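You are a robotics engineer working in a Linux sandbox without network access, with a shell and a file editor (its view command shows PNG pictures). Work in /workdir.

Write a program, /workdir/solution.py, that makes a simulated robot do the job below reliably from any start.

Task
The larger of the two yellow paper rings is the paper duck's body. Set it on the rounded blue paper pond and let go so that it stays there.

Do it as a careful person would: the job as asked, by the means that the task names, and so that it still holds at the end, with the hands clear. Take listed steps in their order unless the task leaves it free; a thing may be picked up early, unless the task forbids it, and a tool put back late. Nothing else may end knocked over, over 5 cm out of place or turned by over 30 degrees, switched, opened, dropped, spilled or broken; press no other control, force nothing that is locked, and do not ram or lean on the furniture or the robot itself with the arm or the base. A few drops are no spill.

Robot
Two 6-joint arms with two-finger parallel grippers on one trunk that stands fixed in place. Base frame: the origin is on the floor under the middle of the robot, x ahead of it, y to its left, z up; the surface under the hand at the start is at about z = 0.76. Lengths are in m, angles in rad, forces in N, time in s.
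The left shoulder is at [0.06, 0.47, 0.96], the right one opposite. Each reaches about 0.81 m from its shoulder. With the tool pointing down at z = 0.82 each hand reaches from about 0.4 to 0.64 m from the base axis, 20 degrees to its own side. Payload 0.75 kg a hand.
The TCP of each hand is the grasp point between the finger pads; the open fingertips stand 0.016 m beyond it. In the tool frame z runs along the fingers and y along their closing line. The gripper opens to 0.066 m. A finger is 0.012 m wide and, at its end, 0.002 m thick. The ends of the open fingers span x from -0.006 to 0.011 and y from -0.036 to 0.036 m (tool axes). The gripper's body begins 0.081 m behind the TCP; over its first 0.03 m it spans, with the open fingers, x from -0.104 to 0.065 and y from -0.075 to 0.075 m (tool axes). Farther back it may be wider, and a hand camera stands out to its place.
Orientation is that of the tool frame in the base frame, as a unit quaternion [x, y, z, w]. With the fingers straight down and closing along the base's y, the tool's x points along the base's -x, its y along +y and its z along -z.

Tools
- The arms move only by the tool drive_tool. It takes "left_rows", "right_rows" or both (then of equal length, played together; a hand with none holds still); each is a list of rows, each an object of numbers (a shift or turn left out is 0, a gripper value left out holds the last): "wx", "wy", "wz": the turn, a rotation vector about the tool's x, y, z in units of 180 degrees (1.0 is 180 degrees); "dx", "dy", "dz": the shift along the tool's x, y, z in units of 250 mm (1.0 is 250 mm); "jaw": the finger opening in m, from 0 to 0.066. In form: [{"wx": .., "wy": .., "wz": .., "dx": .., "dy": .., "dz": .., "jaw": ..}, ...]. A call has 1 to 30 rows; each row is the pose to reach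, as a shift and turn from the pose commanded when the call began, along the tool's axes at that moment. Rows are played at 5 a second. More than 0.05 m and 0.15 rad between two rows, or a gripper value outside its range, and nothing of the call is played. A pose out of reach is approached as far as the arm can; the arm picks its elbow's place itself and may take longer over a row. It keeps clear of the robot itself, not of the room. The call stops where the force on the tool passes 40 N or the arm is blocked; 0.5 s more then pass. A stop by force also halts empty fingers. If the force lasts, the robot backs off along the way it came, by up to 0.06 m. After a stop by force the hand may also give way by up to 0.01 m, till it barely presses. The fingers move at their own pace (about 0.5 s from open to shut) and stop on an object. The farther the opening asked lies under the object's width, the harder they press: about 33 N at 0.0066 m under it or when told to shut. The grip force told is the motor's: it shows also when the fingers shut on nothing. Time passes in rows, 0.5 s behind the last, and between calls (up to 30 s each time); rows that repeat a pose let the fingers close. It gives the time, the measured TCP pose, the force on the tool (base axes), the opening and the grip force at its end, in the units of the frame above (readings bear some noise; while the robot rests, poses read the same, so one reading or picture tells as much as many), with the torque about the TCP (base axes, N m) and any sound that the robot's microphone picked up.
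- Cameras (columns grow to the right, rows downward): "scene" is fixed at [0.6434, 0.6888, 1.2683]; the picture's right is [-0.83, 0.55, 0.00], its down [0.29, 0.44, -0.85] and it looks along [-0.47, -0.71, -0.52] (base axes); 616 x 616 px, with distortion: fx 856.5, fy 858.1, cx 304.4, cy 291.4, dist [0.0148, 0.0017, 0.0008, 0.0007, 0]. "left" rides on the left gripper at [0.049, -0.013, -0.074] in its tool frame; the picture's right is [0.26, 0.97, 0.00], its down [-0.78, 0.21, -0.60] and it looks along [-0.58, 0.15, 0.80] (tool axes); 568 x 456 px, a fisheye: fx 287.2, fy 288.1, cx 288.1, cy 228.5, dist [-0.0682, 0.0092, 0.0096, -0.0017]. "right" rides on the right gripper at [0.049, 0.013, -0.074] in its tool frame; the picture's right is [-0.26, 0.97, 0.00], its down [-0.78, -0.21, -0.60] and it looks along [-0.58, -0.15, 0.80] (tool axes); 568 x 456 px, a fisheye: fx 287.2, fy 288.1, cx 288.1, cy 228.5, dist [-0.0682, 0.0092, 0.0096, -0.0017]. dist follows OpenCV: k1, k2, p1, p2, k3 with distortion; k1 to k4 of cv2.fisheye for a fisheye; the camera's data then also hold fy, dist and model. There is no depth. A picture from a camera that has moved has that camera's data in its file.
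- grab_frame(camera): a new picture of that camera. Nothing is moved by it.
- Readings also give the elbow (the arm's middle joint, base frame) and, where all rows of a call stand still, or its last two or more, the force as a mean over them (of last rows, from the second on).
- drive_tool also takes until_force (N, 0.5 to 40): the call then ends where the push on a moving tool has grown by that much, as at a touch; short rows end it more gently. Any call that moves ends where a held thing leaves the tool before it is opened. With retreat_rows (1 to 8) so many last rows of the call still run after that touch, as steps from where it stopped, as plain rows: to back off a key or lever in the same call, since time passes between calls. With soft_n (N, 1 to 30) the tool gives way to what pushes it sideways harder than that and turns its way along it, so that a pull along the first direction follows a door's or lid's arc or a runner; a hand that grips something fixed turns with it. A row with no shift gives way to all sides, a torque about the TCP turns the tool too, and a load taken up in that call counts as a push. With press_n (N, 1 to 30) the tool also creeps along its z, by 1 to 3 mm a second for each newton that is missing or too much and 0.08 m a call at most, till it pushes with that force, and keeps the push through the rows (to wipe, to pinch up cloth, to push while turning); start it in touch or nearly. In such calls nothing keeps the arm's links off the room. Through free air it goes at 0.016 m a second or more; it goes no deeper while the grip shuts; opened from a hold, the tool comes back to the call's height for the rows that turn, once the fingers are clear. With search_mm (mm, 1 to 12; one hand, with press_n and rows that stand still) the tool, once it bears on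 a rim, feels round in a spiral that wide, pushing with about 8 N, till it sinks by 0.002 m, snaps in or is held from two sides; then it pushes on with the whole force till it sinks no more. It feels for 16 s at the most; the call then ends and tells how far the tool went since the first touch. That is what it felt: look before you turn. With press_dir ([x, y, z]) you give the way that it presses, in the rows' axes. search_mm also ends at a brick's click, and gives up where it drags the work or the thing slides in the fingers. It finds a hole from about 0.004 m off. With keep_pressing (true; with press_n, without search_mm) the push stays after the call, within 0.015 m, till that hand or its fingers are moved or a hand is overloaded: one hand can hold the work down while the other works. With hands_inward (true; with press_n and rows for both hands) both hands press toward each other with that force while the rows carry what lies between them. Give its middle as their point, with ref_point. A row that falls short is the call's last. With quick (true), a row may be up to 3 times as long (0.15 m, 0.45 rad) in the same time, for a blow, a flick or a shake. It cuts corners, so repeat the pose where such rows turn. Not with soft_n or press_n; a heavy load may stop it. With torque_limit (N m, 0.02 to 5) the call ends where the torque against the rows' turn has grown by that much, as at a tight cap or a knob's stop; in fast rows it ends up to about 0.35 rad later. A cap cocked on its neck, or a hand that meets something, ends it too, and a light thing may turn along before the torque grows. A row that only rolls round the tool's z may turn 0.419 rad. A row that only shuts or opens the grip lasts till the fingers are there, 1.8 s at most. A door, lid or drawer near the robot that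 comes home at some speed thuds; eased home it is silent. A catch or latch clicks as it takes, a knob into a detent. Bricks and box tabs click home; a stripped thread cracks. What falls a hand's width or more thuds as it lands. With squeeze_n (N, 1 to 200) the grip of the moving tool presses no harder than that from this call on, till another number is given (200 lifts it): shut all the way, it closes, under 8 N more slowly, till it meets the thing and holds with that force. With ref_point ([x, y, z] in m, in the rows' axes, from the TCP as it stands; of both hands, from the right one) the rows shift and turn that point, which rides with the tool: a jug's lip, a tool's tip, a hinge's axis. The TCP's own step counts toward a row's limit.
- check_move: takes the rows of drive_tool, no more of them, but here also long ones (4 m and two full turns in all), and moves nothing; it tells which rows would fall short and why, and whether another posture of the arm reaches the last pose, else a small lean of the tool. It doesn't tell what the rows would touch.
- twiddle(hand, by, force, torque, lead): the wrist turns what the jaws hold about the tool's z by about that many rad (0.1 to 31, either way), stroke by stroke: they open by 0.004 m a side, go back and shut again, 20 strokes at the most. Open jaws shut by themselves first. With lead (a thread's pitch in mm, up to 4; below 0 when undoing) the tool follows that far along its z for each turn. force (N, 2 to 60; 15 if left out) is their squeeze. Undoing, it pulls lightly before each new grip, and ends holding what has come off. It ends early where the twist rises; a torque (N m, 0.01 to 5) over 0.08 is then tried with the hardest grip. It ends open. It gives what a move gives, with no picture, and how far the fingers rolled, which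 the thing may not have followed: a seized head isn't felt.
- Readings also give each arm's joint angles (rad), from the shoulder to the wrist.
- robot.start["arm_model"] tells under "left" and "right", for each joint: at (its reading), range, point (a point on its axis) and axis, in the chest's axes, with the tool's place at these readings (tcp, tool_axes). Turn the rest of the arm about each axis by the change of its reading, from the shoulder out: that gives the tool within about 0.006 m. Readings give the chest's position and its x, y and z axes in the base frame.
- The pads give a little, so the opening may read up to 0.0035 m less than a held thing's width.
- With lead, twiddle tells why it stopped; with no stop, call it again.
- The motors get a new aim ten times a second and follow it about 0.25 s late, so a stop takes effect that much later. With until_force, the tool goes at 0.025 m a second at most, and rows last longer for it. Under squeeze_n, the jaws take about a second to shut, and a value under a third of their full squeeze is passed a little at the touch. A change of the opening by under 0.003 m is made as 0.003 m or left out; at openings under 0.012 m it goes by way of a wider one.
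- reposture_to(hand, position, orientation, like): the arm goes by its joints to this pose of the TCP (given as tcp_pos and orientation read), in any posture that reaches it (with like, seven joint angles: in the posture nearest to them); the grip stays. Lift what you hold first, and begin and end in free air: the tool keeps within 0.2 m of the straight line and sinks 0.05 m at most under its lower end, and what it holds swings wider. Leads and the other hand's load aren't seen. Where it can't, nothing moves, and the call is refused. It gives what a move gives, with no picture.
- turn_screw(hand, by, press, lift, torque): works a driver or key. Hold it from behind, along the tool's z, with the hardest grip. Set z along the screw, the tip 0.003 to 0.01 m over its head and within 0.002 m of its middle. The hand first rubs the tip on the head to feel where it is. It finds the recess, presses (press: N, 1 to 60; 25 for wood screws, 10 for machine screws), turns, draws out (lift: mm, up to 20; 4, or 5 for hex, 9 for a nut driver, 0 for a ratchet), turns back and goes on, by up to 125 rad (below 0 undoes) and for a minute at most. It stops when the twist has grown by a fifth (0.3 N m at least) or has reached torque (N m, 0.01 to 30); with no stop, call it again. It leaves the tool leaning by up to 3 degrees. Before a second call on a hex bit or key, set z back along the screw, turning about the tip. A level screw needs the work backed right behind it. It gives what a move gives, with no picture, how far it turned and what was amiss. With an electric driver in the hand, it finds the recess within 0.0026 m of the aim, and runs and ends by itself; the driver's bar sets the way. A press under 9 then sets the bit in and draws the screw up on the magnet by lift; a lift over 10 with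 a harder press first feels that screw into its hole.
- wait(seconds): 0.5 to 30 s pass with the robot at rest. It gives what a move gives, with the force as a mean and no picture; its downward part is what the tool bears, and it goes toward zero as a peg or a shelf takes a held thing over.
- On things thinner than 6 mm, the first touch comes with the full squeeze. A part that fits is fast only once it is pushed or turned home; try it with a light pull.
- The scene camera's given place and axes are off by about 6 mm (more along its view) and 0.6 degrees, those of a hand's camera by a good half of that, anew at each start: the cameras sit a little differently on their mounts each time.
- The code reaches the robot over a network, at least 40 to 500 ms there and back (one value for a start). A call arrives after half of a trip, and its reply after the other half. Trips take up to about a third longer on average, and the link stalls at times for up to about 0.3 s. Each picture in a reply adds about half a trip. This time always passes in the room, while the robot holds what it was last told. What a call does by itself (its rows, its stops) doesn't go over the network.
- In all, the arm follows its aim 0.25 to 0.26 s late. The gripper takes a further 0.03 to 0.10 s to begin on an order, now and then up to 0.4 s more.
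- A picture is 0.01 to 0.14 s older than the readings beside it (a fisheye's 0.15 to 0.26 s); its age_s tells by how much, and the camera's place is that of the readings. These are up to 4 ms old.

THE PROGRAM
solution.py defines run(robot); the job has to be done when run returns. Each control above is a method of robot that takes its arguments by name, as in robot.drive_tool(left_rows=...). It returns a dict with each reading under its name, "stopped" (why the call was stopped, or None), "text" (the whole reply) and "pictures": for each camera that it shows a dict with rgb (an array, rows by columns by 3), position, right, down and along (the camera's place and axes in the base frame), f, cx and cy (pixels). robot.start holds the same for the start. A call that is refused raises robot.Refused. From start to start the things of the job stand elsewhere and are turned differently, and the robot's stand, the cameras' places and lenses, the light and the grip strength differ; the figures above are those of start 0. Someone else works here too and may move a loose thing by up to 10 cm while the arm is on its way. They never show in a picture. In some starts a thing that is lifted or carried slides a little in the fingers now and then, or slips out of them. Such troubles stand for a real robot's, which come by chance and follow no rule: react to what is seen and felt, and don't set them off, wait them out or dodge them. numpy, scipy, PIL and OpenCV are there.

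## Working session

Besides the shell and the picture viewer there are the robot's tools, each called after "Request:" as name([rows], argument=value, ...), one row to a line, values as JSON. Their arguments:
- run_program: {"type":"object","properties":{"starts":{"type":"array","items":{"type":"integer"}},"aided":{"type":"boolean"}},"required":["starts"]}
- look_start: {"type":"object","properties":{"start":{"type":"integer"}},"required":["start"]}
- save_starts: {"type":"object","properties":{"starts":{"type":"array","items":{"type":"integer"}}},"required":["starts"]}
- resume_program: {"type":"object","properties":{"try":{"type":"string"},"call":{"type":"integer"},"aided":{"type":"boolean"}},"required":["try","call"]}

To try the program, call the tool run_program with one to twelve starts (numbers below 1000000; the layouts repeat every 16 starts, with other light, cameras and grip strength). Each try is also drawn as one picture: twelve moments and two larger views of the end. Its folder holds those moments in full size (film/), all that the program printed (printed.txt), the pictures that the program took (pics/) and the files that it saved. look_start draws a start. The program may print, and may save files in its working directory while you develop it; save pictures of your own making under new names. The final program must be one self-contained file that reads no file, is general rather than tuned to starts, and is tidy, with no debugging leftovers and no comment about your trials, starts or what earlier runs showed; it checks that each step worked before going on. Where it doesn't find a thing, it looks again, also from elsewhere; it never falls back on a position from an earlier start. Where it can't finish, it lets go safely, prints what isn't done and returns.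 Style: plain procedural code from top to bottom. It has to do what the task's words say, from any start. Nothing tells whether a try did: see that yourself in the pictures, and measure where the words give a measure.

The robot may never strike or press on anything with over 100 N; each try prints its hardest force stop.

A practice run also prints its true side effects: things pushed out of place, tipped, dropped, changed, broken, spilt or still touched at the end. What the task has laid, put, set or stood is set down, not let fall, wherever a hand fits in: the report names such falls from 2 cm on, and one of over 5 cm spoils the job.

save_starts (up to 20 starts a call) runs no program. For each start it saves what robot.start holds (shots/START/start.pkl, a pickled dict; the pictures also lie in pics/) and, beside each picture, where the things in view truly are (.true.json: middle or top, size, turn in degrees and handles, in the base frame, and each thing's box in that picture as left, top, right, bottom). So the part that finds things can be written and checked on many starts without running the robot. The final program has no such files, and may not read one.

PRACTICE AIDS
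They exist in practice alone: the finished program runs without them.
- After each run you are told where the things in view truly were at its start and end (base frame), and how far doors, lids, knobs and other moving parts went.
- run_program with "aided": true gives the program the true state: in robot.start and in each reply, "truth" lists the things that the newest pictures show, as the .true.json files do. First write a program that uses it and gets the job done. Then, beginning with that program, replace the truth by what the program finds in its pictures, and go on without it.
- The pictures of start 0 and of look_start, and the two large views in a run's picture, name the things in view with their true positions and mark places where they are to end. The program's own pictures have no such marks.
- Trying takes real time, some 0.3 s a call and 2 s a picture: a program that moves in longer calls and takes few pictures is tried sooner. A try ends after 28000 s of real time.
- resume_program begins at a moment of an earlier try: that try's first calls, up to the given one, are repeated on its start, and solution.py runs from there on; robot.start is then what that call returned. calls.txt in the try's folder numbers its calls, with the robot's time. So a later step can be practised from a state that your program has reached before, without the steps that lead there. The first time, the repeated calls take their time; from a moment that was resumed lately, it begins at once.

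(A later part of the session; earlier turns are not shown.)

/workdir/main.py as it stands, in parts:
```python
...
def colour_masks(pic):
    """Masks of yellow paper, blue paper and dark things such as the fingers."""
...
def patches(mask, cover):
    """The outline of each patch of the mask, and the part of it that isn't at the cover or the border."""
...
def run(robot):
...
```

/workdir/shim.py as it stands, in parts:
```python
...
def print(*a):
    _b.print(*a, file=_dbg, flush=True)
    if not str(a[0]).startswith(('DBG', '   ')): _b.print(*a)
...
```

```bash
cd /workdir && cut -c1-220 runs/007_start31/dbg.txt | head -150; ls runs/007_start31/pics | head -80
```

```text
   mv right 1 t 3.4 rows 13 [0.3309, -0.3585, 0.9863] 0.0659 
   mv left 4 t 8.0 rows 9 [0.3498, 0.1315, 1.0011] 0.0659 
   mv left 7 t 14.2 rows 16 [0.3657, 0.0351, 0.9162] 0.0659 
   mv left 9 t 16.8 rows 5 [0.3674, 0.0159, 0.8738] 0.0659 
DBG stage 0.085 off -3.3 -0.9 84.3 centre [0.3654 0.0132 0.7875] axis [0.185 0.982 0.028] seen 0.95 ex 1.00 fill 0.99
   mv left 11 t 18.7 rows 4 [0.3658, 0.0096, 0.8476] 0.0659 
DBG stage 0.055 off 3.0 -2.9 57.5 centre [0.3639 0.0127 0.788 ] axis [0.19  0.982 0.023] seen 0.93 ex 1.00 fill 0.99
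   mv left 13 t 20.7 rows 4 [0.3635, 0.0126, 0.8272] 0.0659 
DBG stage 0.037 off -0.4 -1.3 36.9 centre [0.3623 0.0122 0.7883] axis [0.191 0.981 0.023] seen 0.92 ex 1.00 fill 0.99
   mv left 15 t 22.5 rows 3 [0.3621, 0.014, 0.8123] 0.0659 
DBG stage 0.024 off -2.2 -0.3 21.8 centre [0.3613 0.012  0.7885] axis [0.196 0.98  0.019] seen 0.82 ex 1.00 fill 0.99
   mv left 17 t 24.2 rows 3 [0.3622, 0.0116, 0.8036] 0.0659 
DBG stage 0.012 off 0.0 -1.9 13.2 centre [0.3604 0.012  0.7884] axis [0.194 0.981 0.022] seen 0.65 ex 0.97 fill 0.99
   mv left 19 t 26.4 rows 5 [0.3618, 0.0109, 0.7914] 0.0659 
   mv left 21 t 28.1 rows 3 [0.3611, 0.0121, 0.7901] 0.0659 
   mv left 22 t 29.4 rows 3 [0.36, 0.0131, 0.7901] 0.0659 
   mv left 23 t 30.8 rows 3 [0.3599, 0.0124, 0.7902] 0.0659 
   mv left 24 t 32.1 rows 3 [0.361, 0.0107, 0.7929] 0.0659 
   mv left 25 t 33.4 rows 3 [0.3619, 0.0102, 0.7953] 0.0659 
   mv left 26 t 34.8 rows 3 [0.361, 0.0124, 0.7951] 0.0659 
   mv left 27 t 36.1 rows 3 [0.3609, 0.0122, 0.7966] 0.0659 
   mv left 28 t 37.5 rows 3 [0.362, 0.0108, 0.8018] 0.0659 
   mv left 29 t 39.0 rows 4 [0.363, 0.0095, 0.8154] 0.0659 
   mv left 30 t 40.7 rows 5 [0.3617, 0.0121, 0.8318] 0.0659 
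   mv left 31 t 42.5 rows 5 [0.3628, 0.0102, 0.8713] 0.0659 
   mv left 32 t 44.0 rows 4 [0.3614, 0.0094, 0.9] 0.0659 
the ring isn't set on the pond yet; looking again
   mv left 36 t 47.0 rows 2 [0.371, 0.0242, 0.9208] 0.0659 
   mv left 38 t 49.5 rows 5 [0.3696, 0.017, 0.898] 0.0659 
DBG stage 0.085 off -1.1 -4.3 108.6 centre [0.3669 0.0139 0.7874] axis [0.186 0.982 0.026] seen 0.92 ex 1.00 fill 0.98
   mv left 40 t 51.3 rows 3 [0.3658, 0.0151, 0.8708] 0.0659 
DBG stage 0.085 off -2.4 -0.1 81.5 centre [0.3651 0.013  0.7873] axis [0.187 0.982 0.025] seen 0.96 ex 1.00 fill 0.99
   mv left 42 t 53.3 rows 4 [0.367, 0.0108, 0.848] 0.0659 
DBG stage 0.055 off 1.7 -3.7 58.5 centre [0.3638 0.0128 0.7875] axis [0.188 0.982 0.019] seen 0.92 ex 1.00 fill 0.99
   mv left 44 t 55.3 rows 4 [0.3643, 0.0129, 0.8275] 0.0659 
DBG stage 0.037 off -0.8 -2.2 37.3 centre [0.3621 0.0123 0.7882] axis [0.194 0.981 0.023] seen 0.91 ex 1.00 fill 0.99
   mv left 46 t 57.1 rows 3 [0.3617, 0.0126, 0.8123] 0.0659 
DBG stage 0.024 off -0.9 -0.5 21.9 centre [0.361  0.0121 0.7884] axis [0.196 0.98  0.019] seen 0.82 ex 1.00 fill 0.99
   mv left 48 t 58.9 rows 3 [0.3614, 0.0118, 0.8031] 0.0659 
DBG stage 0.012 off 0.3 -1.0 12.6 centre [0.3606 0.0122 0.7885] axis [0.201 0.98  0.013] seen 0.72 ex 0.99 fill 0.99
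   mv left 50 t 61.0 rows 5 [0.3591, 0.0133, 0.7897] 0.0659 
   mv left 52 t 62.8 rows 3 [0.3594, 0.013, 0.7908] 0.0659 
   mv left 53 t 64.1 rows 3 [0.3588, 0.0137, 0.7908] 0.0659 
   mv left 54 t 65.4 rows 3 [0.3579, 0.0147, 0.7903] 0.0659 
   mv left 55 t 66.7 rows 3 [0.3574, 0.0157, 0.7896] 0.0659 
   mv left 56 t 68.1 rows 3 [0.3579, 0.0139, 0.7914] 0.0659 
   mv left 57 t 69.4 rows 3 [0.3588, 0.0132, 0.7925] 0.0659 
   mv left 58 t 70.7 rows 3 [0.3597, 0.0125, 0.7982] 0.0659 
   mv left 59 t 72.3 rows 4 [0.3596, 0.0126, 0.808] 0.0659 
   mv left 60 t 74.0 rows 5 [0.3598, 0.0129, 0.8284] 0.0659 
   mv left 61 t 75.8 rows 5 [0.3606, 0.0114, 0.8669] 0.0659 
   mv left 62 t 77.3 rows 4 [0.3612, 0.0109, 0.8996] 0.0659 
the ring isn't set on the pond yet; looking again
   mv left 66 t 80.2 rows 2 [0.3696, 0.026, 0.9203] 0.0659 
   mv left 68 t 82.8 rows 5 [0.3703, 0.0164, 0.8946] 0.0659 
DBG stage 0.085 off -0.7 -5.9 105.3 centre [0.367  0.0137 0.7873] axis [0.188 0.982 0.024] seen 0.89 ex 1.00 fill 0.99
   mv left 70 t 84.6 rows 3 [0.3677, 0.0146, 0.8747] 0.0659 
DBG stage 0.085 off -1.7 -2.3 85.3 centre [0.3654 0.0133 0.7874] axis [0.186 0.982 0.023] seen 0.96 ex 1.00 fill 0.99
   mv left 72 t 86.6 rows 4 [0.3664, 0.0112, 0.8484] 0.0659 
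DBG stage 0.055 off 1.4 -3.2 58.8 centre [0.3638 0.0128 0.7876] axis [0.188 0.982 0.021] seen 0.93 ex 1.00 fill 0.99
   mv left 74 t 88.6 rows 4 [0.364, 0.0122, 0.8267] 0.0659 
DBG stage 0.037 off -0.1 -1.8 36.7 centre [0.3621 0.0125 0.788 ] axis [0.192 0.981 0.022] seen 0.93 ex 1.00 fill 0.99
   mv left 76 t 90.3 rows 3 [0.3622, 0.0122, 0.8136] 0.0659 
DBG stage 0.024 off -0.5 -0.9 23.2 centre [0.3612 0.0119 0.7884] axis [0.196 0.98  0.023] seen 0.79 ex 1.00 fill 0.99
   mv left 78 t 92.3 rows 4 [0.3611, 0.0117, 0.8026] 0.0659 
DBG stage 0.012 off 0.4 -0.6 12.2 centre [0.3605 0.0122 0.7884] axis [0.2   0.98  0.015] seen 0.69 ex 0.98 fill 0.99
   mv left 80 t 94.6 rows 5 [0.3597, 0.0127, 0.7891] 0.0659 
   mv left 82 t 96.4 rows 3 [0.3595, 0.0132, 0.7887] 0.0659 
   mv left 83 t 97.8 rows 3 [0.3583, 0.0153, 0.7888] 0.0659 
   mv left 84 t 99.1 rows 3 [0.3585, 0.015, 0.7892] 0.0659 
   mv left 85 t 100.4 rows 3 [0.3587, 0.0139, 0.7896] 0.0659 
   mv left 86 t 101.8 rows 3 [0.3603, 0.0121, 0.7903] 0.0659 
   mv left 87 t 103.1 rows 3 [0.3602, 0.0121, 0.794] 0.0659 
   mv left 88 t 104.7 rows 4 [0.3584, 0.0146, 0.8029] 0.0659 
   mv left 89 t 106.4 rows 5 [0.3589, 0.0127, 0.8205] 0.0659 
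   mv left 90 t 108.1 rows 5 [0.3603, 0.0109, 0.8605] 0.0659 
   mv left 91 t 109.7 rows 4 [0.3601, 0.0109, 0.9003] 0.0659 
the ring isn't set on the pond yet; looking again
   mv left 95 t 113.2 rows 2 [0.3702, 0.024, 0.9197] 0.0659 
   mv left 97 t 115.7 rows 5 [0.3709, 0.0169, 0.8983] 0.0659 
DBG stage 0.085 off -0.7 -6.2 109.1 centre [0.3671 0.014  0.7871] axis [0.183 0.983 0.026] seen 0.85 ex 1.00 fill 0.99
   mv left 99 t 117.5 rows 3 [0.3669, 0.0146, 0.8712] 0.0659 
DBG stage 0.085 off -1.9 -1.0 81.7 centre [0.3652 0.0133 0.7875] axis [0.185 0.982 0.023] seen 0.96 ex 1.00 fill 0.99
   mv left 101 t 119.5 rows 4 [0.3669, 0.0119, 0.8478] 0.0659 
DBG stage 0.055 off 0.5 -3.3 58.0 centre [0.3637 0.0129 0.7878] axis [0.19  0.982 0.022] seen 0.92 ex 1.00 fill 0.99
   mv left 103 t 121.5 rows 4 [0.3637, 0.0127, 0.8266] 0.0659 
DBG stage 0.037 off -0.7 -1.7 36.6 centre [0.3619 0.0122 0.788 ] axis [0.194 0.981 0.021] seen 0.94 ex 1.00 fill 1.00
   mv left 105 t 123.2 rows 3 [0.3622, 0.0117, 0.814] 0.0659 
DBG stage 0.024 off 0.2 -1.2 23.7 centre [0.361  0.0121 0.7883] axis [0.197 0.98  0.02 ] seen 0.82 ex 1.00 fill 0.99
   mv left 107 t 125.2 rows 4 [0.3604, 0.0118, 0.8029] 0.0659 
DBG stage 0.012 off 0.2 -0.0 12.5 centre [0.3605 0.0119 0.7884] axis [0.201 0.979 0.018] seen 0.70 ex 0.99 fill 0.99
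   mv left 109 t 127.3 rows 5 [0.3581, 0.0143, 0.7871] 0.0659 
   mv left 111 t 129.1 rows 3 [0.3582, 0.0143, 0.7872] 0.0659 
   mv left 112 t 130.5 rows 3 [0.3577, 0.0157, 0.7875] 0.0659 
   mv left 113 t 131.8 rows 3 [0.3575, 0.0157, 0.7882] 0.0659 
   mv left 114 t 133.1 rows 3 [0.3581, 0.0148, 0.7885] 0.0659 
   mv left 115 t 134.5 rows 3 [0.3579, 0.0147, 0.7887] 0.0659 
   mv left 116 t 135.8 rows 3 [0.3574, 0.0146, 0.7937] 0.0659 
   mv left 117 t 137.4 rows 4 [0.3574, 0.0148, 0.8008] 0.0659 
   mv left 118 t 139.1 rows 5 [0.3594, 0.0118, 0.8224] 0.0659 
   mv left 119 t 140.8 rows 5 [0.3591, 0.0127, 0.8611] 0.0659 
   mv left 120 t 142.4 rows 4 [0.3597, 0.0114, 0.8993] 0.0659 
the ring isn't set on the pond yet; looking again
   mv left 124 t 145.4 rows 2 [0.3695, 0.0248, 0.9199] 0.0659 
   mv left 126 t 148.0 rows 5 [0.3704, 0.0146, 0.8989] 0.0659 
DBG stage 0.085 off 2.3 -7.2 109.8 centre [0.3671 0.0139 0.7868] axis [0.184 0.983 0.024] seen 0.90 ex 1.00 fill 0.98
   mv left 128 t 149.9 rows 3 [0.3669, 0.0146, 0.8706] 0.0659 
DBG stage 0.085 off -2.3 -0.7 81.1 centre [0.3654 0.0129 0.7875] axis [0.186 0.982 0.022] seen 0.95 ex 1.00 fill 0.99
   mv left 130 t 151.9 rows 4 [0.3666, 0.0124, 0.8481] 0.0659 
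DBG stage 0.055 off -0.1 -3.1 58.7 centre [0.3633 0.0128 0.7874] axis [0.188 0.982 0.026] seen 0.88 ex 1.00 fill 0.99
   mv left 132 t 153.9 rows 4 [0.3628, 0.0124, 0.8261] 0.0659 
DBG stage 0.037 off -0.2 -0.8 36.0 centre [0.3621 0.0122 0.7881] axis [0.195 0.981 0.02 ] seen 0.95 ex 1.00 fill 0.99
   mv left 134 t 155.6 rows 3 [0.3626, 0.0117, 0.8148] 0.0659 
DBG stage 0.024 off 0.3 -1.4 24.4 centre [0.3613 0.0122 0.7884] axis [0.196 0.98  0.017] seen 0.84 ex 1.00 fill 0.99
   mv left 136 t 157.6 rows 4 [0.3612, 0.0132, 0.8021] 0.0659 
DBG stage 0.012 off -1.3 -0.6 12.0 centre [0.3604 0.012  0.7881] axis [0.2   0.98  0.014] seen 0.64 ex 0.99 fill 0.99
   mv left 138 t 159.7 rows 5 [0.3594, 0.0138, 0.7866] 0.0659 
   mv left 140 t 161.5 rows 3 [0.3588, 0.0144, 0.7869] 0.0659 
   mv left 141 t 162.9 rows 3 [0.359, 0.014, 0.7901] 0.0659 
   mv left 142 t 164.2 rows 3 [0.3587, 0.0145, 0.7889] 0.0659 
   mv left 143 t 165.5 rows 3 [0.3583, 0.0148, 0.7878] 0.0659 
   mv left 144 t 166.9 rows 3 [0.3582, 0.0148, 0.7882] 0.0659 
   mv left 145 t 168.2 rows 3 [0.359, 0.0143, 0.7921] 0.0659 
   mv left 146 t 169.8 rows 4 [0.3598, 0.0138, 0.8008] 0.0659 
   mv left 147 t 171.5 rows 5 [0.3603, 0.013, 0.8204] 0.0659 
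   mv left 148 t 173.2 rows 5 [0.3605, 0.0119, 0.861] 0.0659 
   mv left 149 t 174.8 rows 4 [0.3613, 0.0112, 0.9] 0.0659 
the ring isn't set on the pond yet; looking again
   mv left 153 t 177.9 rows 2 [0.3686, 0.024, 0.9191] 0.0659 
   mv left 155 t 180.4 rows 5 [0.3705, 0.0164, 0.8992] 0.0659 
DBG stage 0.085 off 0.4 -6.4 109.9 centre [0.3669 0.0138 0.7872] axis [0.185 0.983 0.02 ] seen 0.91 ex 1.00 fill 0.98
   mv left 157 t 182.3 rows 3 [0.3673, 0.014, 0.8707] 0.0659 
DBG stage 0.085 off -1.7 -1.8 81.2 centre [0.3652 0.0132 0.7875] axis [0.187 0.982 0.023] seen 0.95 ex 1.00 fill 0.99
   mv left 159 t 184.3 rows 4 [0.3656, 0.0129, 0.8482] 0.0659 
DBG stage 0.055 off -0.5 -2.0 59.2 centre [0.3637 0.0128 0.787 ] axis [0.19  0.982 0.026] seen 0.99 ex 1.00 fill 0.99
   mv left 161 t 186.3 rows 4 [0.3646, 0.0123, 0.826] 0.0659 
DBG stage 0.037 off -0.6 -2.7 36.1 centre [0.3619 0.0122 0.7879] axis [0.192 0.981 0.024] seen 0.93 ex 1.00 fill 1.00
   mv left 163 t 188.0 rows 3 [0.3621, 0.0122, 0.8137] 0.0659 
DBG stage 0.024 off -0.5 -0.7 23.4 centre [0.3613 0.0119 0.7883] axis [0.196 0.98  0.022] seen 0.83 ex 1.00 fill 0.99
   mv left 165 t 189.9 rows 4 [0.3611, 0.0119, 0.8024] 0.0659 
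DBG stage 0.012 off -0.1 -0.9 12.2 centre [0.3602 0.012  0.7882] axis [0.2   0.98  0.016] seen 0.71 ex 0.99 fill 0.99
   mv left 167 t 192.0 rows 5 [0.36, 0.0126, 0.7873] 0.0659 
DBG stage 0 off -0.7 -1.0 -2.7 centre [0.3589 0.0121 0.788 ] axis [0.203 0.979 0.012] seen 0.59 ex 0.58 fill 0.99
   mv left 169 t 199.3 rows 5 [0.3588, 0.013, 0.785] 0.048 
DBG held [-1.5 -0.3 -8.2] axis [ 1.    0.   -0.02] seen 0.38 overlap 0.96 filled 0.97 tcp [0.3588 0.013  0.785 ]
   mv left 171 t 201.1 rows 3 [0.3586, 0.0134, 0.7848] 0.048 
   mv left 172 t 202.4 rows 3 [0.358, 0.0142, 0.7846] 0.048 
   mv left 173 t 203.8 rows 3 [0.3573, 0.0154, 0.7845] 0.048 
   mv left 174 t 205.1 rows 3 [0.357, 0.0151, 0.7841] 0.048 
   mv left 175 t 206.5 rows 3 [0.3567, 0.0133, 0.7862] 0.048 
000_left.json
000_left.png
000_right.json
000_right.png
000_scene.json
000_scene.png
002_scene.json
002_scene.png
003_left.json
003_left.png
005_scene.json
005_scene.png
006_left.json
006_left.png
009_left.json
009_left.png
011_left.json
011_left.png
013_left.json
013_left.png
016_left.json
016_left.png
018_left.json
018_left.png
020_left.json
020_left.png
023_left.json
023_left.png
039_left.json
039_left.png
040_scene.json
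040_scene.png
041_left.json
041_left.png
043_left.json
043_left.png
045_left.json
045_left.png
048_left.json
048_left.png
050_left.json
050_left.png
053_left.json
053_left.png
055_left.json
055_left.png
057_left.json
057_left.png
060_left.json
060_left.png
075_left.json
075_left.png
076_scene.json
076_scene.png
077_left.json
077_left.png
079_left.json
079_left.png
081_left.json
081_left.png
084_left.json
084_left.png
086_left.json
086_left.png
089_left.json
089_left.png
091_left.json
091_left.png
093_left.json
093_left.png
096_left.json
096_left.png
109_left.json
109_left.png
110_scene.json
110_scene.png
111_left.json
111_left.png
113_left.json
113_left.png
```

View /workdir/runs/007_start31/film.png

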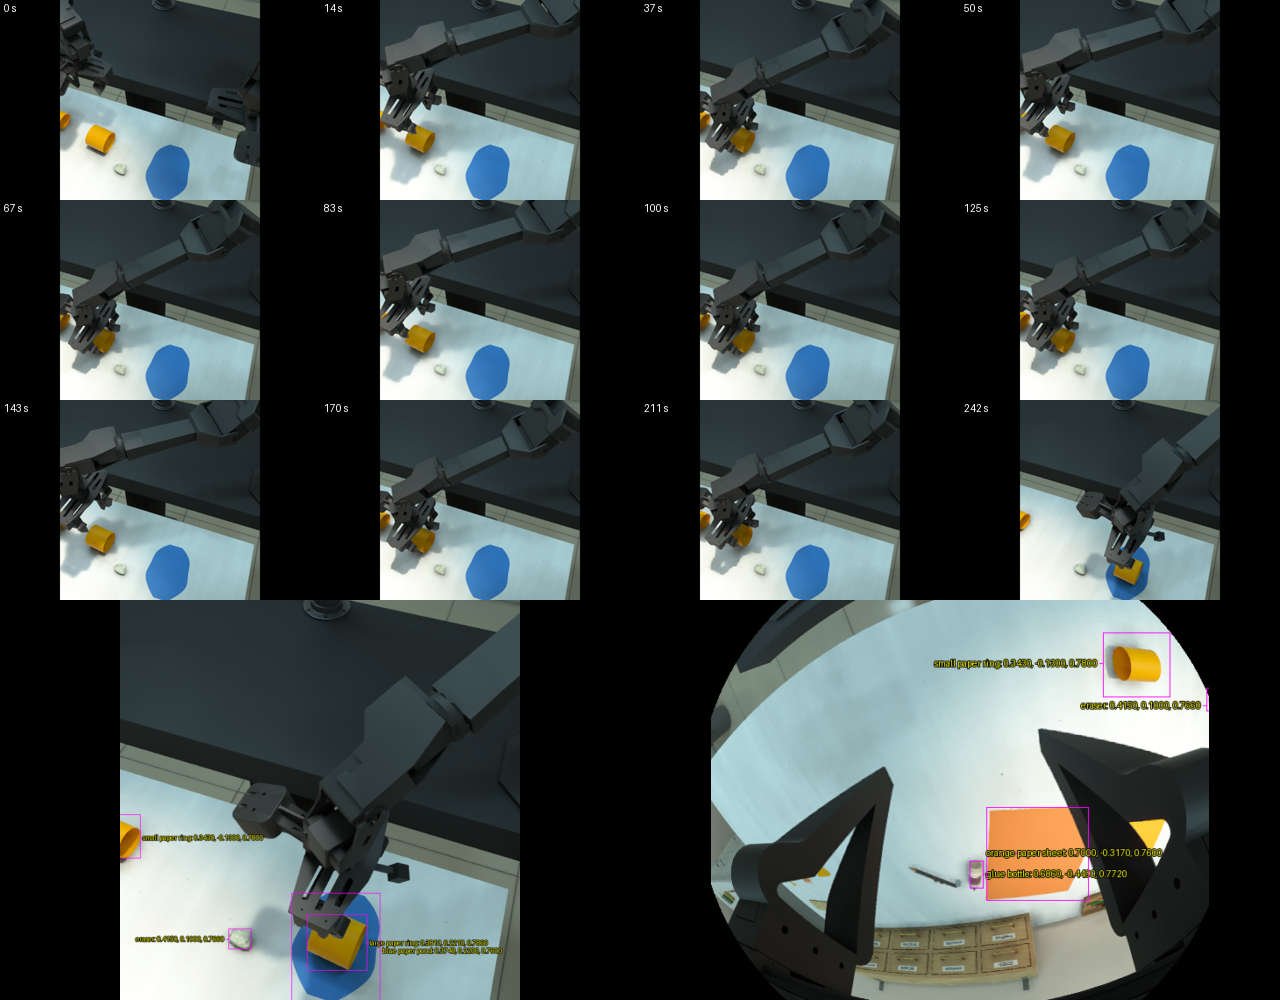

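```bash
cd /workdir && cat > v1.py <<'E'
import pickle,sys,numpy as np,cv2
import main as M
log=pickle.load(open('runs/007_start31/log.pkl','rb'))
ims=[]
for i in (18,20,51,168,170):
    pic=log[i][2]['pictures']['left']
    y,b,d=M.colour_masks(pic)
    im=pic['rgb'].copy()
    for o,e in M.patches(y,d):
        im[o[:,1],o[:,0]]=(255,0,0); im[e[:,1],e[:,0]]=(0,255,0)
    ims.append(im)
ims.append(np.zeros_like(im))
cv2.imwrite('/tmp/v.png',np.vstack([np.hstack(ims[:3]),np.hstack(ims[3:])])[:,:,::-1])
E
python v1.py
```

```text
(no output)
```

View /tmp/v.png

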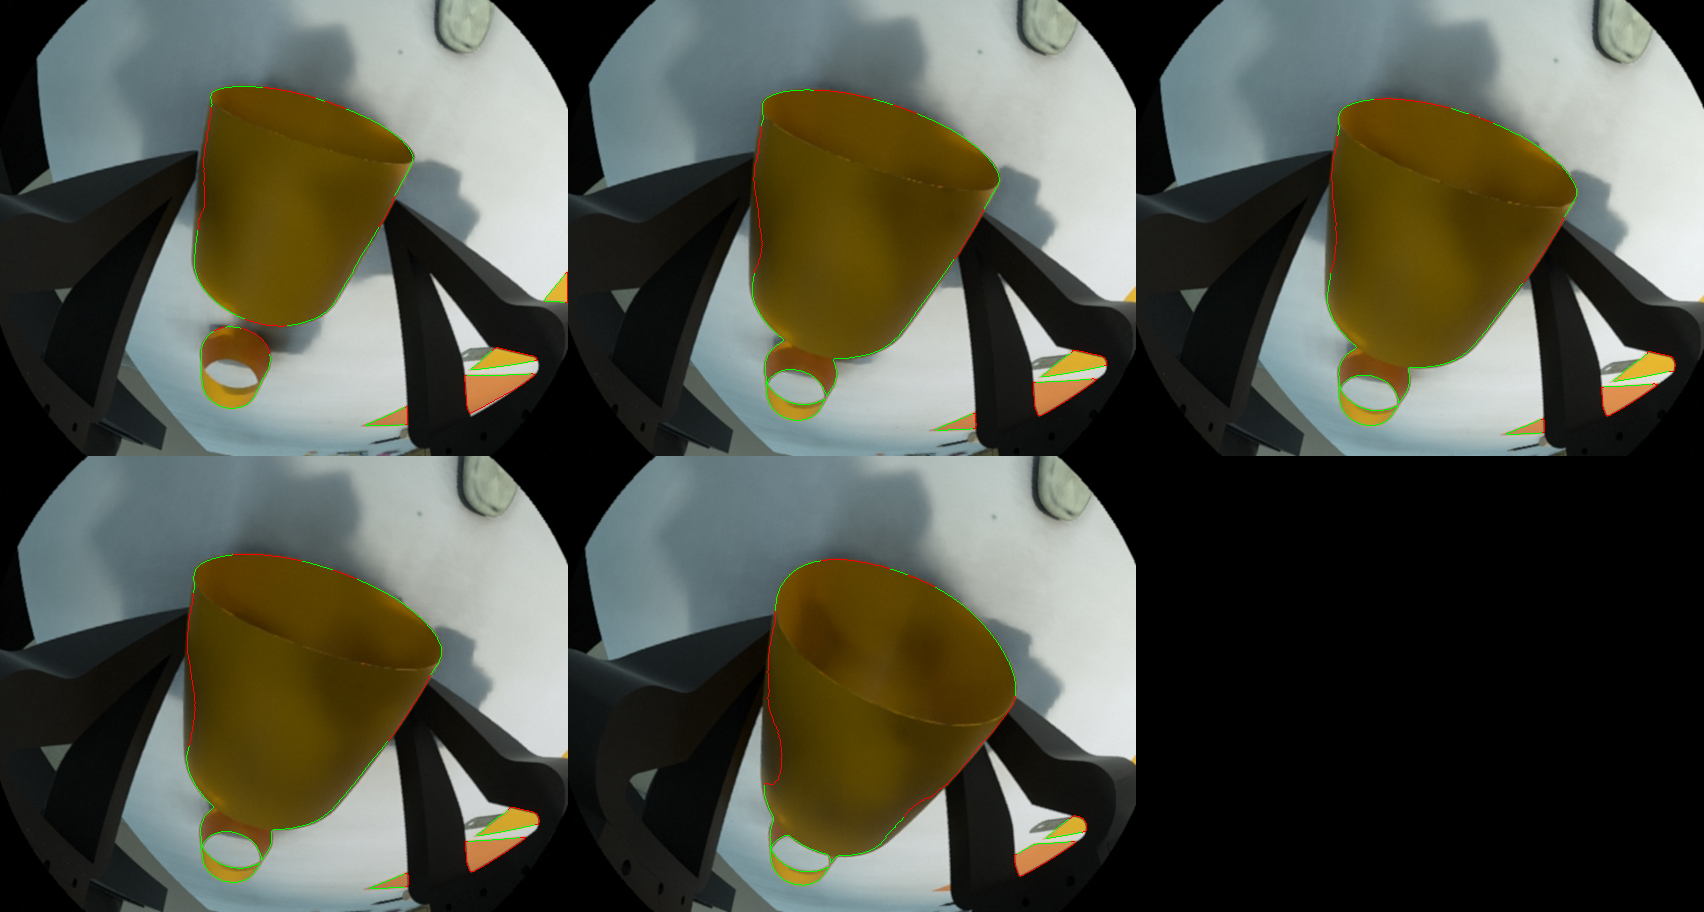

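```bash
cd /workdir && for d in runs/007_* runs/006_*; do echo $d; grep -E "DBG (stage 0 |held)" $d/dbg.txt | cut -c1-150; done
```

```text
runs/007_start13
DBG stage 0 off 0.7 0.9 -0.6 centre [0.3601 0.0668 0.787 ] axis [ 0.1    0.994 -0.042] seen 0.81 ex 1.00 fill 1.00
DBG held [ 0.8  0.1 -5.3] axis [ 1.   -0.01  0.07] seen 0.53 overlap 0.98 filled 0.98 tcp [0.3592 0.068  0.7859]
DBG held [ 0.5  0.1 -6.2] axis [ 1.   -0.    0.07] seen 0.53 overlap 0.98 filled 0.98 tcp [0.3588 0.0693 0.8132]
DBG held [ 0.2 -0.  -3.4] axis [ 1.   -0.01  0.09] seen 0.64 overlap 0.96 filled 0.99 tcp [0.3741 0.1702 0.8153]
DBG held [ 0.2 -0.1 -3.8] axis [ 1.   -0.01  0.09] seen 0.64 overlap 0.99 filled 0.99 tcp [0.3904 0.2733 0.8172]
DBG held [ 0.7  0.  -3.6] axis [ 1.   -0.01  0.09] seen 0.64 overlap 0.99 filled 0.99 tcp [0.3758 0.2656 0.8169]
DBG held [ 0.3  0.4 -4.7] axis [ 1.   -0.01  0.05] seen 0.56 overlap 0.98 filled 0.98 tcp [0.3724 0.2641 0.797 ]
runs/007_start17
DBG stage 0 off 0.3 1.3 -0.7 centre [0.3661 0.0761 0.786 ] axis [0.136 0.99  0.027] seen 0.77 ex 0.75 fill 1.00
DBG held [ 0.2  0.1 -3.2] axis [ 1.    0.01 -0.02] seen 0.62 overlap 0.98 filled 0.98 tcp [0.3644 0.0763 0.7869]
DBG held [-0.3  0.3 -3.4] axis [ 1.    0.01 -0.02] seen 0.66 overlap 0.98 filled 0.99 tcp [0.3636 0.0776 0.8145]
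DBG held [ 0.1  0.7 -3.5] axis [ 1.    0.01 -0.01] seen 0.72 overlap 0.99 filled 0.99 tcp [0.3727 0.1766 0.8184]
DBG held [-0.1  0.2 -2.4] axis [ 1.    0.01 -0.01] seen 0.73 overlap 0.97 filled 0.99 tcp [0.375  0.2758 0.8143]
DBG held [-0.6  0.3 -2.6] axis [ 1.    0.01 -0.01] seen 0.72 overlap 0.98 filled 0.99 tcp [0.3728 0.2751 0.7989]
runs/007_start2
DBG stage 0 off -0.2 0.3 0.3 centre [0.3609 0.0657 0.7868] axis [0.176 0.984 0.003] seen 0.82 ex 0.76 fill 1.00
DBG held [-0.9  0.  -2.7] axis [1.   0.02 0.02] seen 0.60 overlap 0.97 filled 0.99 tcp [0.3603 0.0668 0.787 ]
DBG held [-1.4  0.2 -3.7] axis [1.   0.02 0.02] seen 0.60 overlap 0.98 filled 0.99 tcp [0.3602 0.0669 0.8147]
DBG held [-1.3  0.1 -3.5] axis [1.   0.01 0.02] seen 0.66 overlap 0.99 filled 0.99 tcp [0.3651 0.1661 0.8192]
DBG held [-1.3  0.2 -2.7] axis [1.   0.01 0.02] seen 0.70 overlap 0.99 filled 0.99 tcp [0.3691 0.2656 0.8139]
DBG held [-1.6  0.5 -2.5] axis [1.   0.02 0.03] seen 0.57 overlap 0.99 filled 0.99 tcp [0.3795 0.2678 0.7983]
runs/007_start27
DBG stage 0 off 0.1 -0.4 -0.5 centre [0.36   0.0631 0.7879] axis [0.137 0.991 0.005] seen 0.80 ex 0.77 fill 1.00
DBG held [-0.2  0.4 -3.7] axis [1.   0.01 0.  ] seen 0.62 overlap 0.98 filled 0.99 tcp [0.3598 0.0634 0.7877]
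DBG held [-0.8  0.5 -4.2] axis [1.   0.01 0.01] seen 0.59 overlap 0.98 filled 0.99 tcp [0.3592 0.064  0.8165]
DBG held [-0.5  0.6 -3.9] axis [1.   0.01 0.02] seen 0.61 overlap 0.98 filled 0.98 tcp [0.3644 0.1574 0.8171]
DBG held [-0.2  0.3 -2.7] axis [1.   0.01 0.  ] seen 0.58 overlap 0.98 filled 0.99 tcp [0.3711 0.2491 0.8179]
DBG held [-0.7  0.6 -2.9] axis [1.   0.01 0.01] seen 0.65 overlap 0.98 filled 0.99 tcp [0.3771 0.2654 0.8174]
DBG held [-0.6  0.5 -2.7] axis [ 1.    0.   -0.02] seen 0.56 overlap 0.99 filled 0.99 tcp [0.3772 0.2679 0.7974]
runs/007_start31
DBG stage 0 off -0.7 -1.0 -2.7 centre [0.3589 0.0121 0.788 ] axis [0.203 0.979 0.012] seen 0.59 ex 0.58 fill 0.99
DBG held [-1.5 -0.3 -8.2] axis [ 1.    0.   -0.02] seen 0.38 overlap 0.96 filled 0.97 tcp [0.3588 0.013  0.785 ]
DBG held [-1.6 -0.7 -5. ] axis [ 1.   -0.    0.02] seen 0.48 overlap 0.95 filled 0.99 tcp [0.3598 0.0127 0.8128]
DBG held [-1.8 -0.  -5.8] axis [ 1. -0. -0.] seen 0.59 overlap 0.99 filled 0.99 tcp [0.3678 0.115  0.8154]
DBG held [-1.9 -0.1 -6.2] axis [ 1.   -0.   -0.01] seen 0.63 overlap 0.99 filled 0.99 tcp [0.3726 0.2209 0.8059]
DBG held [-1.6 -0.1 -6.4] axis [ 1.   -0.01 -0.06] seen 0.57 overlap 0.99 filled 0.98 tcp [0.3803 0.216  0.7898]
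runs/007_start34
DBG stage 0 off -1.7 0.5 -1.5 centre [0.3613 0.0647 0.7845] axis [0.175 0.985 0.004] seen 0.77 ex 0.73 fill 0.99
DBG held [-0.2  0.6 -4.4] axis [1.   0.   0.01] seen 0.60 overlap 0.99 filled 0.98 tcp [0.3599 0.0657 0.7839]
DBG held [-0.8  0.5 -5.2] axis [1. 0. 0.] seen 0.57 overlap 0.98 filled 0.98 tcp [0.3607 0.0658 0.812 ]
DBG held [-0.3  0.7 -3.2] axis [1.   0.   0.02] seen 0.63 overlap 0.97 filled 0.99 tcp [0.3773 0.1579 0.8168]
DBG held [-0.6  0.4 -3. ] axis [ 1.   -0.    0.02] seen 0.56 overlap 0.98 filled 0.99 tcp [0.3928 0.2512 0.8118]
DBG held [-0.3  1.  -3.4] axis [ 1.   -0.    0.02] seen 0.63 overlap 0.99 filled 0.99 tcp [0.3786 0.2693 0.8142]
DBG held [-0.1  0.5 -3.5] axis [ 1.    0.   -0.03] seen 0.50 overlap 0.98 filled 0.98 tcp [0.3768 0.2716 0.7938]
runs/007_start36
DBG stage 0 off 0.1 0.1 -0.2 centre [0.3618 0.1192 0.7883] axis [0.108 0.994 0.003] seen 0.89 ex 1.00 fill 0.99
DBG held [-0.3 -0.1 -3.7] axis [ 1. -0. -0.] seen 0.64 overlap 0.98 filled 0.99 tcp [0.3613 0.1196 0.789 ]
DBG held [ 0.1 -0.  -4.4] axis [1.   0.   0.02] seen 0.60 overlap 0.99 filled 0.99 tcp [0.3616 0.1196 0.8167]
DBG held [-0.4  0.2 -2.8] axis [1.   0.   0.03] seen 0.74 overlap 0.97 filled 0.99 tcp [0.3679 0.2177 0.8213]
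DBG held [-0.1 -0.6 -2.7] axis [ 1.   -0.    0.03] seen 0.69 overlap 0.99 filled 0.99 tcp [0.3703 0.3153 0.8166]
DBG held [-0.5 -0.  -2.6] axis [ 1.   -0.    0.01] seen 0.61 overlap 0.98 filled 0.99 tcp [0.3737 0.3204 0.7996]
runs/007_start40
DBG stage 0 off 0.4 0.0 0.7 centre [0.3618 0.0694 0.7847] axis [ 0.123  0.992 -0.004] seen 0.83 ex 0.66 fill 0.99
DBG held [ 0.1  0.  -2.6] axis [1.   0.01 0.02] seen 0.65 overlap 0.98 filled 0.99 tcp [0.3615 0.0696 0.7857]
DBG held [-0.2  0.5 -2.9] axis [1.   0.   0.01] seen 0.70 overlap 0.99 filled 0.99 tcp [0.3591 0.0711 0.813 ]
DBG held [-0.2  0.3 -2.2] axis [1.   0.   0.02] seen 0.72 overlap 0.99 filled 0.99 tcp [0.3656 0.1669 0.8147]
DBG held [-0.7  0.7 -1.6] axis [1.   0.01 0.02] seen 0.77 overlap 0.98 filled 0.99 tcp [0.3731 0.2611 0.8182]
DBG held [-0.6  0.5 -1.7] axis [1.   0.   0.01] seen 0.76 overlap 0.99 filled 0.99 tcp [0.3741 0.2707 0.7963]
runs/007_start43
DBG stage 0 off -0.3 -0.9 -1.0 centre [0.3598 0.0625 0.7872] axis [0.137 0.991 0.002] seen 0.80 ex 0.75 fill 0.99
DBG held [-0.3  0.3 -4.4] axis [1.   0.01 0.01] seen 0.50 overlap 0.98 filled 0.98 tcp [0.3606 0.0633 0.7875]
DBG held [-0.4  0.2 -3.6] axis [1.   0.01 0.  ] seen 0.59 overlap 0.98 filled 0.99 tcp [0.3622 0.0612 0.814 ]
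DBG held [-0.9 -0.  -3.4] axis [1.   0.01 0.01] seen 0.63 overlap 0.98 filled 0.99 tcp [0.3753 0.1619 0.8214]
DBG held [-1.2  0.3 -2.3] axis [1.   0.   0.02] seen 0.68 overlap 0.98 filled 0.99 tcp [0.3919 0.2641 0.8187]
DBG held [-0.9  0.6 -2.4] axis [ 1.    0.   -0.02] seen 0.54 overlap 0.99 filled 0.98 tcp [0.3795 0.2666 0.8036]
runs/007_start44
DBG stage 0 off 0.1 -0.6 0.5 centre [0.3631 0.0733 0.7878] axis [ 0.086  0.996 -0.013] seen 0.80 ex 0.77 fill 0.99
DBG held [-0.1  0.5 -3.3] axis [ 1.   -0.    0.02] seen 0.68 overlap 0.98 filled 0.98 tcp [0.3636 0.0735 0.789 ]
DBG held [-0.8  0.7 -4.3] axis [1.   0.01 0.04] seen 0.67 overlap 0.98 filled 0.99 tcp [0.3636 0.0719 0.8188]
DBG held [-0.2  0.6 -4.1] axis [1.   0.01 0.04] seen 0.68 overlap 0.98 filled 0.98 tcp [0.3726 0.1755 0.8208]
DBG held [-0.7  0.7 -3. ] axis [1.   0.01 0.05] seen 0.68 overlap 0.97 filled 0.98 tcp [0.378  0.2816 0.8164]
DBG held [-0.7  0.5 -3.1] axis [1.   0.01 0.03] seen 0.66 overlap 0.99 filled 0.98 tcp [0.3719 0.2718 0.7994]
runs/007_start52
DBG stage 0 off -0.6 0.2 -0.8 centre [0.3619 0.1198 0.7896] axis [0.106 0.994 0.006] seen 0.84 ex 0.66 fill 0.99
DBG held [-1.4 -0.2 -4. ] axis [ 1.    0.01 -0.  ] seen 0.68 overlap 0.97 filled 0.99 tcp [0.3625 0.1216 0.7896]
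DBG held [-2.1  0.3 -3.6] axis [ 1.    0.01 -0.01] seen 0.66 overlap 0.98 filled 0.99 tcp [0.3642 0.1208 0.8207]
DBG held [-2.2 -0.3 -3.6] axis [ 1.    0.01 -0.01] seen 0.71 overlap 0.99 filled 0.99 tcp [0.369  0.2154 0.8233]
DBG held [-2.4  0.1 -3.1] axis [ 1.    0.01 -0.01] seen 0.75 overlap 0.98 filled 0.99 tcp [0.372  0.3162 0.82  ]
DBG held [-2.2  0.1 -2.7] axis [ 1.    0.01 -0.01] seen 0.75 overlap 0.99 filled 0.99 tcp [0.3748 0.3214 0.8025]
runs/007_start6
DBG stage 0 off 0.6 -1.9 1.1 centre [0.3673 0.0761 0.7855] axis [0.131 0.99  0.058] seen 0.71 ex 0.74 fill 0.99
DBG held [ 0.5  0.  -2.5] axis [ 1.    0.   -0.09] seen 0.60 overlap 0.98 filled 0.98 tcp [0.3692 0.075  0.7876]
DBG held [-0.3  0.7 -2.6] axis [ 1.    0.   -0.09] seen 0.60 overlap 0.97 filled 0.99 tcp [0.3693 0.0741 0.8176]
DBG held [-0.2  0.3 -2.6] axis [ 1.   -0.   -0.09] seen 0.71 overlap 0.99 filled 0.99 tcp [0.3747 0.1691 0.8218]
DBG held [-0.4  0.7 -1.7] axis [ 0.99 -0.   -0.12] seen 0.65 overlap 0.98 filled 0.99 tcp [0.374  0.2698 0.8193]
DBG held [ 0.2  0.1 -1.4] axis [ 0.99  0.   -0.15] seen 0.59 overlap 0.98 filled 0.98 tcp [0.3743 0.2791 0.7996]
runs/006_start1
DBG stage 0 off -3.1 1.0 -2.5 centre [0.3661 0.0758 0.7857] axis [0.131 0.991 0.032] seen 0.71 ex 0.77 fill 0.99
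DBG held [-2.5  0.4 -4.8] axis [ 1.    0.02 -0.03] seen 0.60 overlap 0.99 filled 0.99 tcp [0.3662 0.0779 0.7843]
DBG held [-2.4  1.  -5.6] axis [ 1.    0.01 -0.04] seen 0.61 overlap 0.98 filled 0.99 tcp [0.3657 0.0792 0.8115]
DBG held [-2.5  0.2 -5.1] axis [ 1.  0. -0.] seen 0.62 overlap 0.98 filled 0.99 tcp [0.3765 0.1766 0.818 ]
DBG held [-2.2  0.8 -4.1] axis [1.   0.01 0.01] seen 0.69 overlap 0.98 filled 0.99 tcp [0.3868 0.2758 0.816 ]
DBG held [-2.3  0.5 -4.6] axis [ 1.    0.01 -0.05] seen 0.55 overlap 0.99 filled 0.98 tcp [0.3724 0.2774 0.7959]
runs/006_start11
DBG stage 0 off 1.3 -0.7 1.0 centre [0.3596 0.0617 0.786 ] axis [0.132 0.991 0.019] seen 0.84 ex 1.00 fill 0.99
DBG held [ 2.9 -2.3 -8.9] axis [ 1.   -0.02  0.01] seen 0.36 overlap 0.98 filled 0.93 tcp [0.3598 0.0608 0.7869]
DBG held [ 0.5  0.3 -4.1] axis [ 1.    0.   -0.02] seen 0.57 overlap 0.96 filled 0.98 tcp [0.3588 0.0616 0.8137]
DBG held [ 1.5  0.1 -1.7] axis [ 1.   -0.01  0.01] seen 0.66 overlap 0.97 filled 0.99 tcp [0.3683 0.1336 0.8109]
DBG held [ 0.6  0.5 -2.2] axis [ 1.   -0.01 -0.03] seen 0.58 overlap 0.98 filled 0.98 tcp [0.3753 0.2082 0.812 ]
DBG held [ 1.2  0.6 -2.1] axis [ 1. -0. -0.] seen 0.64 overlap 0.99 filled 0.99 tcp [0.3815 0.2788 0.8115]
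DBG held [ 1.   0.1 -1.8] axis [ 1.   -0.01 -0.05] seen 0.56 overlap 0.98 filled 0.98 tcp [0.3778 0.2672 0.7937]
runs/006_start3
DBG stage 0 off -1.3 2.3 -1.1 centre [0.3653 0.1263 0.7873] axis [0.125 0.991 0.036] seen 0.83 ex 0.81 fill 1.00
DBG held [-0.7 -0.3 -4. ] axis [ 1.   -0.   -0.02] seen 0.63 overlap 0.99 filled 0.98 tcp [0.3635 0.1277 0.7866]
DBG held [-1.1 -0.3 -4.1] axis [ 1.    0.   -0.03] seen 0.64 overlap 0.98 filled 0.99 tcp [0.3649 0.1249 0.8172]
DBG held [-0.5  0.5 -3.6] axis [ 1.    0.01 -0.03] seen 0.72 overlap 0.98 filled 0.99 tcp [0.3644 0.2211 0.82  ]
DBG held [-1.1 -0.3 -3.1] axis [ 1.   -0.   -0.02] seen 0.66 overlap 0.98 filled 0.99 tcp [0.3598 0.316  0.8195]
DBG held [-1.1  0.  -3.1] axis [ 1.   -0.   -0.02] seen 0.66 overlap 0.99 filled 0.99 tcp [0.3702 0.3276 0.8217]
DBG held [-1.6  0.  -3.4] axis [ 1.    0.   -0.05] seen 0.67 overlap 0.98 filled 0.98 tcp [0.3735 0.3263 0.8013]
runs/006_start5
DBG stage 0 off 0.9 0.1 0.6 centre [0.3643 0.0684 0.7863] axis [0.151 0.988 0.021] seen 0.78 ex 0.75 fill 0.99
DBG held [ 0.6  1.1 -4.2] axis [ 1.    0.01 -0.01] seen 0.57 overlap 0.97 filled 0.99 tcp [0.3637 0.0686 0.7861]
DBG held [ 0.2  1.1 -4.6] axis [ 1.    0.   -0.01] seen 0.59 overlap 0.98 filled 0.99 tcp [0.3636 0.0682 0.8156]
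DBG held [ 0.   0.9 -3.8] axis [ 1.    0.   -0.01] seen 0.65 overlap 0.98 filled 0.99 tcp [0.3642 0.1667 0.8172]
DBG held [ 0.6  0.9 -3.3] axis [ 1.   -0.   -0.01] seen 0.64 overlap 0.99 filled 0.99 tcp [0.3663 0.2664 0.8156]
DBG held [-0.3  1.6 -2.8] axis [ 1.   -0.   -0.05] seen 0.55 overlap 0.97 filled 0.98 tcp [0.3784 0.2715 0.7977]
runs/006_start7
DBG stage 0 off 0.9 -0.7 0.4 centre [0.3632 0.0696 0.787 ] axis [0.147 0.989 0.023] seen 0.72 ex 0.74 fill 1.00
DBG held [ 0.6  0.4 -2.5] axis [ 1.   -0.   -0.03] seen 0.59 overlap 0.98 filled 0.99 tcp [0.363  0.0689 0.7881]
DBG held [ 0.4  0.3 -4.2] axis [ 1.   -0.01 -0.02] seen 0.62 overlap 0.99 filled 0.99 tcp [0.3622 0.0685 0.8157]
DBG held [ 0.2  0.2 -3.2] axis [ 1.   -0.   -0.01] seen 0.67 overlap 0.98 filled 0.99 tcp [0.3627 0.1672 0.819 ]
DBG held [ 0.6  0.5 -2.5] axis [ 1.   -0.01 -0.04] seen 0.49 overlap 0.98 filled 0.98 tcp [0.3597 0.2656 0.8167]
DBG held [ 0.2  0.8 -2.3] axis [ 1.   -0.01 -0.03] seen 0.52 overlap 0.97 filled 0.98 tcp [0.3755 0.271  0.8236]
DBG held [ 5.4  0.4 -3.9] axis [1.   0.01 0.01] seen 0.39 overlap 0.98 filled 0.93 tcp [0.3763 0.2716 0.8007]
runs/006_start9
DBG stage 0 off -1.1 0.1 -0.2 centre [0.3648 0.0728 0.7858] axis [0.155 0.986 0.06 ] seen 0.78 ex 0.75 fill 1.00
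DBG held [-1.2 -0.4 -2.3] axis [ 1.    0.   -0.09] seen 0.58 overlap 1.00 filled 0.99 tcp [0.3662 0.072  0.7871]
DBG held [-1.1 -0.1 -2.8] axis [ 1.    0.   -0.09] seen 0.63 overlap 0.99 filled 0.99 tcp [0.3657 0.0738 0.8144]
DBG held [-0.6  0.1 -2.2] axis [ 1.  -0.  -0.1] seen 0.71 overlap 0.98 filled 0.99 tcp [0.3714 0.1683 0.8211]
DBG held [-1.5  0.3 -1.5] axis [ 0.99 -0.   -0.1 ] seen 0.64 overlap 0.97 filled 0.99 tcp [0.3728 0.2692 0.8203]
DBG held [-1.3 -0.1 -1.6] axis [ 0.99 -0.01 -0.12] seen 0.56 overlap 0.99 filled 0.99 tcp [0.378  0.28   0.7979]
```

```bash
cd /workdir && cp main.py main_v7.py && cat > collect.py <<'E'
import pickle,sys,glob,copy,types,importlib,builtins
import numpy as np
from multiprocessing import Pool
modname=sys.argv[1]
def one(d):
    M=importlib.import_module(modname); importlib.reload(M)
    M.print=lambda *a:None
    log=pickle.load(open(d+'/log.pkl','rb'))
    it=iter(enumerate(log)); next(it)
    cur=[0]
    class Stop(Exception): pass
    def mk(name):
        def f(**kw):
            try: i,(n,k,r)=next(it)
            except StopIteration: raise Stop
            if n!=name: raise Stop
            cur[0]=i
            return copy.deepcopy(r)
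        return f
    robot=types.SimpleNamespace(start=log[0][2],Refused=ValueError,**{n:mk(n) for n in ('drive_tool','grab_frame','wait','check_move')})
    out=[]
    orig=M.refit_ring
    def rr(pic,guess,**lee):
        out.append((d,cur[0],pic,copy.deepcopy(guess),lee)); return orig(pic,guess,**lee)
    M.refit_ring=rr
    try: M.run(robot)
    except Stop: print(d,'diverged at',cur[0],len(log))
    return out
if __name__=='__main__':
    with Pool(4) as p: res=p.map(one,sys.argv[3:])
    res=sum(res,[]); print(len(res)); pickle.dump(res,open(sys.argv[2],'wb'))
E
nproc; time python collect.py main_v7 refits.pkl runs/007_*
```

```text
2
171
real	0m41.650s
user	1m15.043s
sys	0m2.135s
```

```bash
cd /workdir && cat > v2.py <<'E'
import pickle,sys,numpy as np,cv2
import main as M
R=pickle.load(open('refits.pkl','rb'))
sel=[r for r in R if 'pinch' in r[3]]
seen=set(); ims=[]
for d,i,pic,g,lee in sel:
    if d in seen: continue
    seen.add(d)
    white = max(np.percentile(pic["rgb"].min(axis=2), 90), 20)
    rgb = cv2.GaussianBlur(pic["rgb"].astype(np.float32), (0, 0), 0.7) * max(1, 220 / white)
    rgb = (rgb * 255 / np.maximum(rgb.max(axis=2, keepdims=True), 255)).astype(np.uint8)
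    hue, sat, value = cv2.split(cv2.cvtColor(rgb, cv2.COLOR_RGB2HSV))
    chroma = np.ptp(rgb, axis=2)
    im=(255*(rgb/255.)**0.6).astype(np.uint8)
    for th,c in ((48,(255,0,0)),(30,(0,255,0)),(18,(0,100,255))):
        y=(hue >= 11) & (hue <= 36) & (sat > 85) & (chroma > th)
        cv2.drawContours(im,cv2.findContours(y.astype(np.uint8),cv2.RETR_EXTERNAL,cv2.CHAIN_APPROX_NONE)[0],-1,c,1)
    ims.append(im[50:456,100:520])
cv2.imwrite('/tmp/v.png',np.vstack([np.hstack(ims[k:k+4]) for k in (0,4,8)])[:,:,::-1])
E
python v2.py
```

```text
(no output)
```

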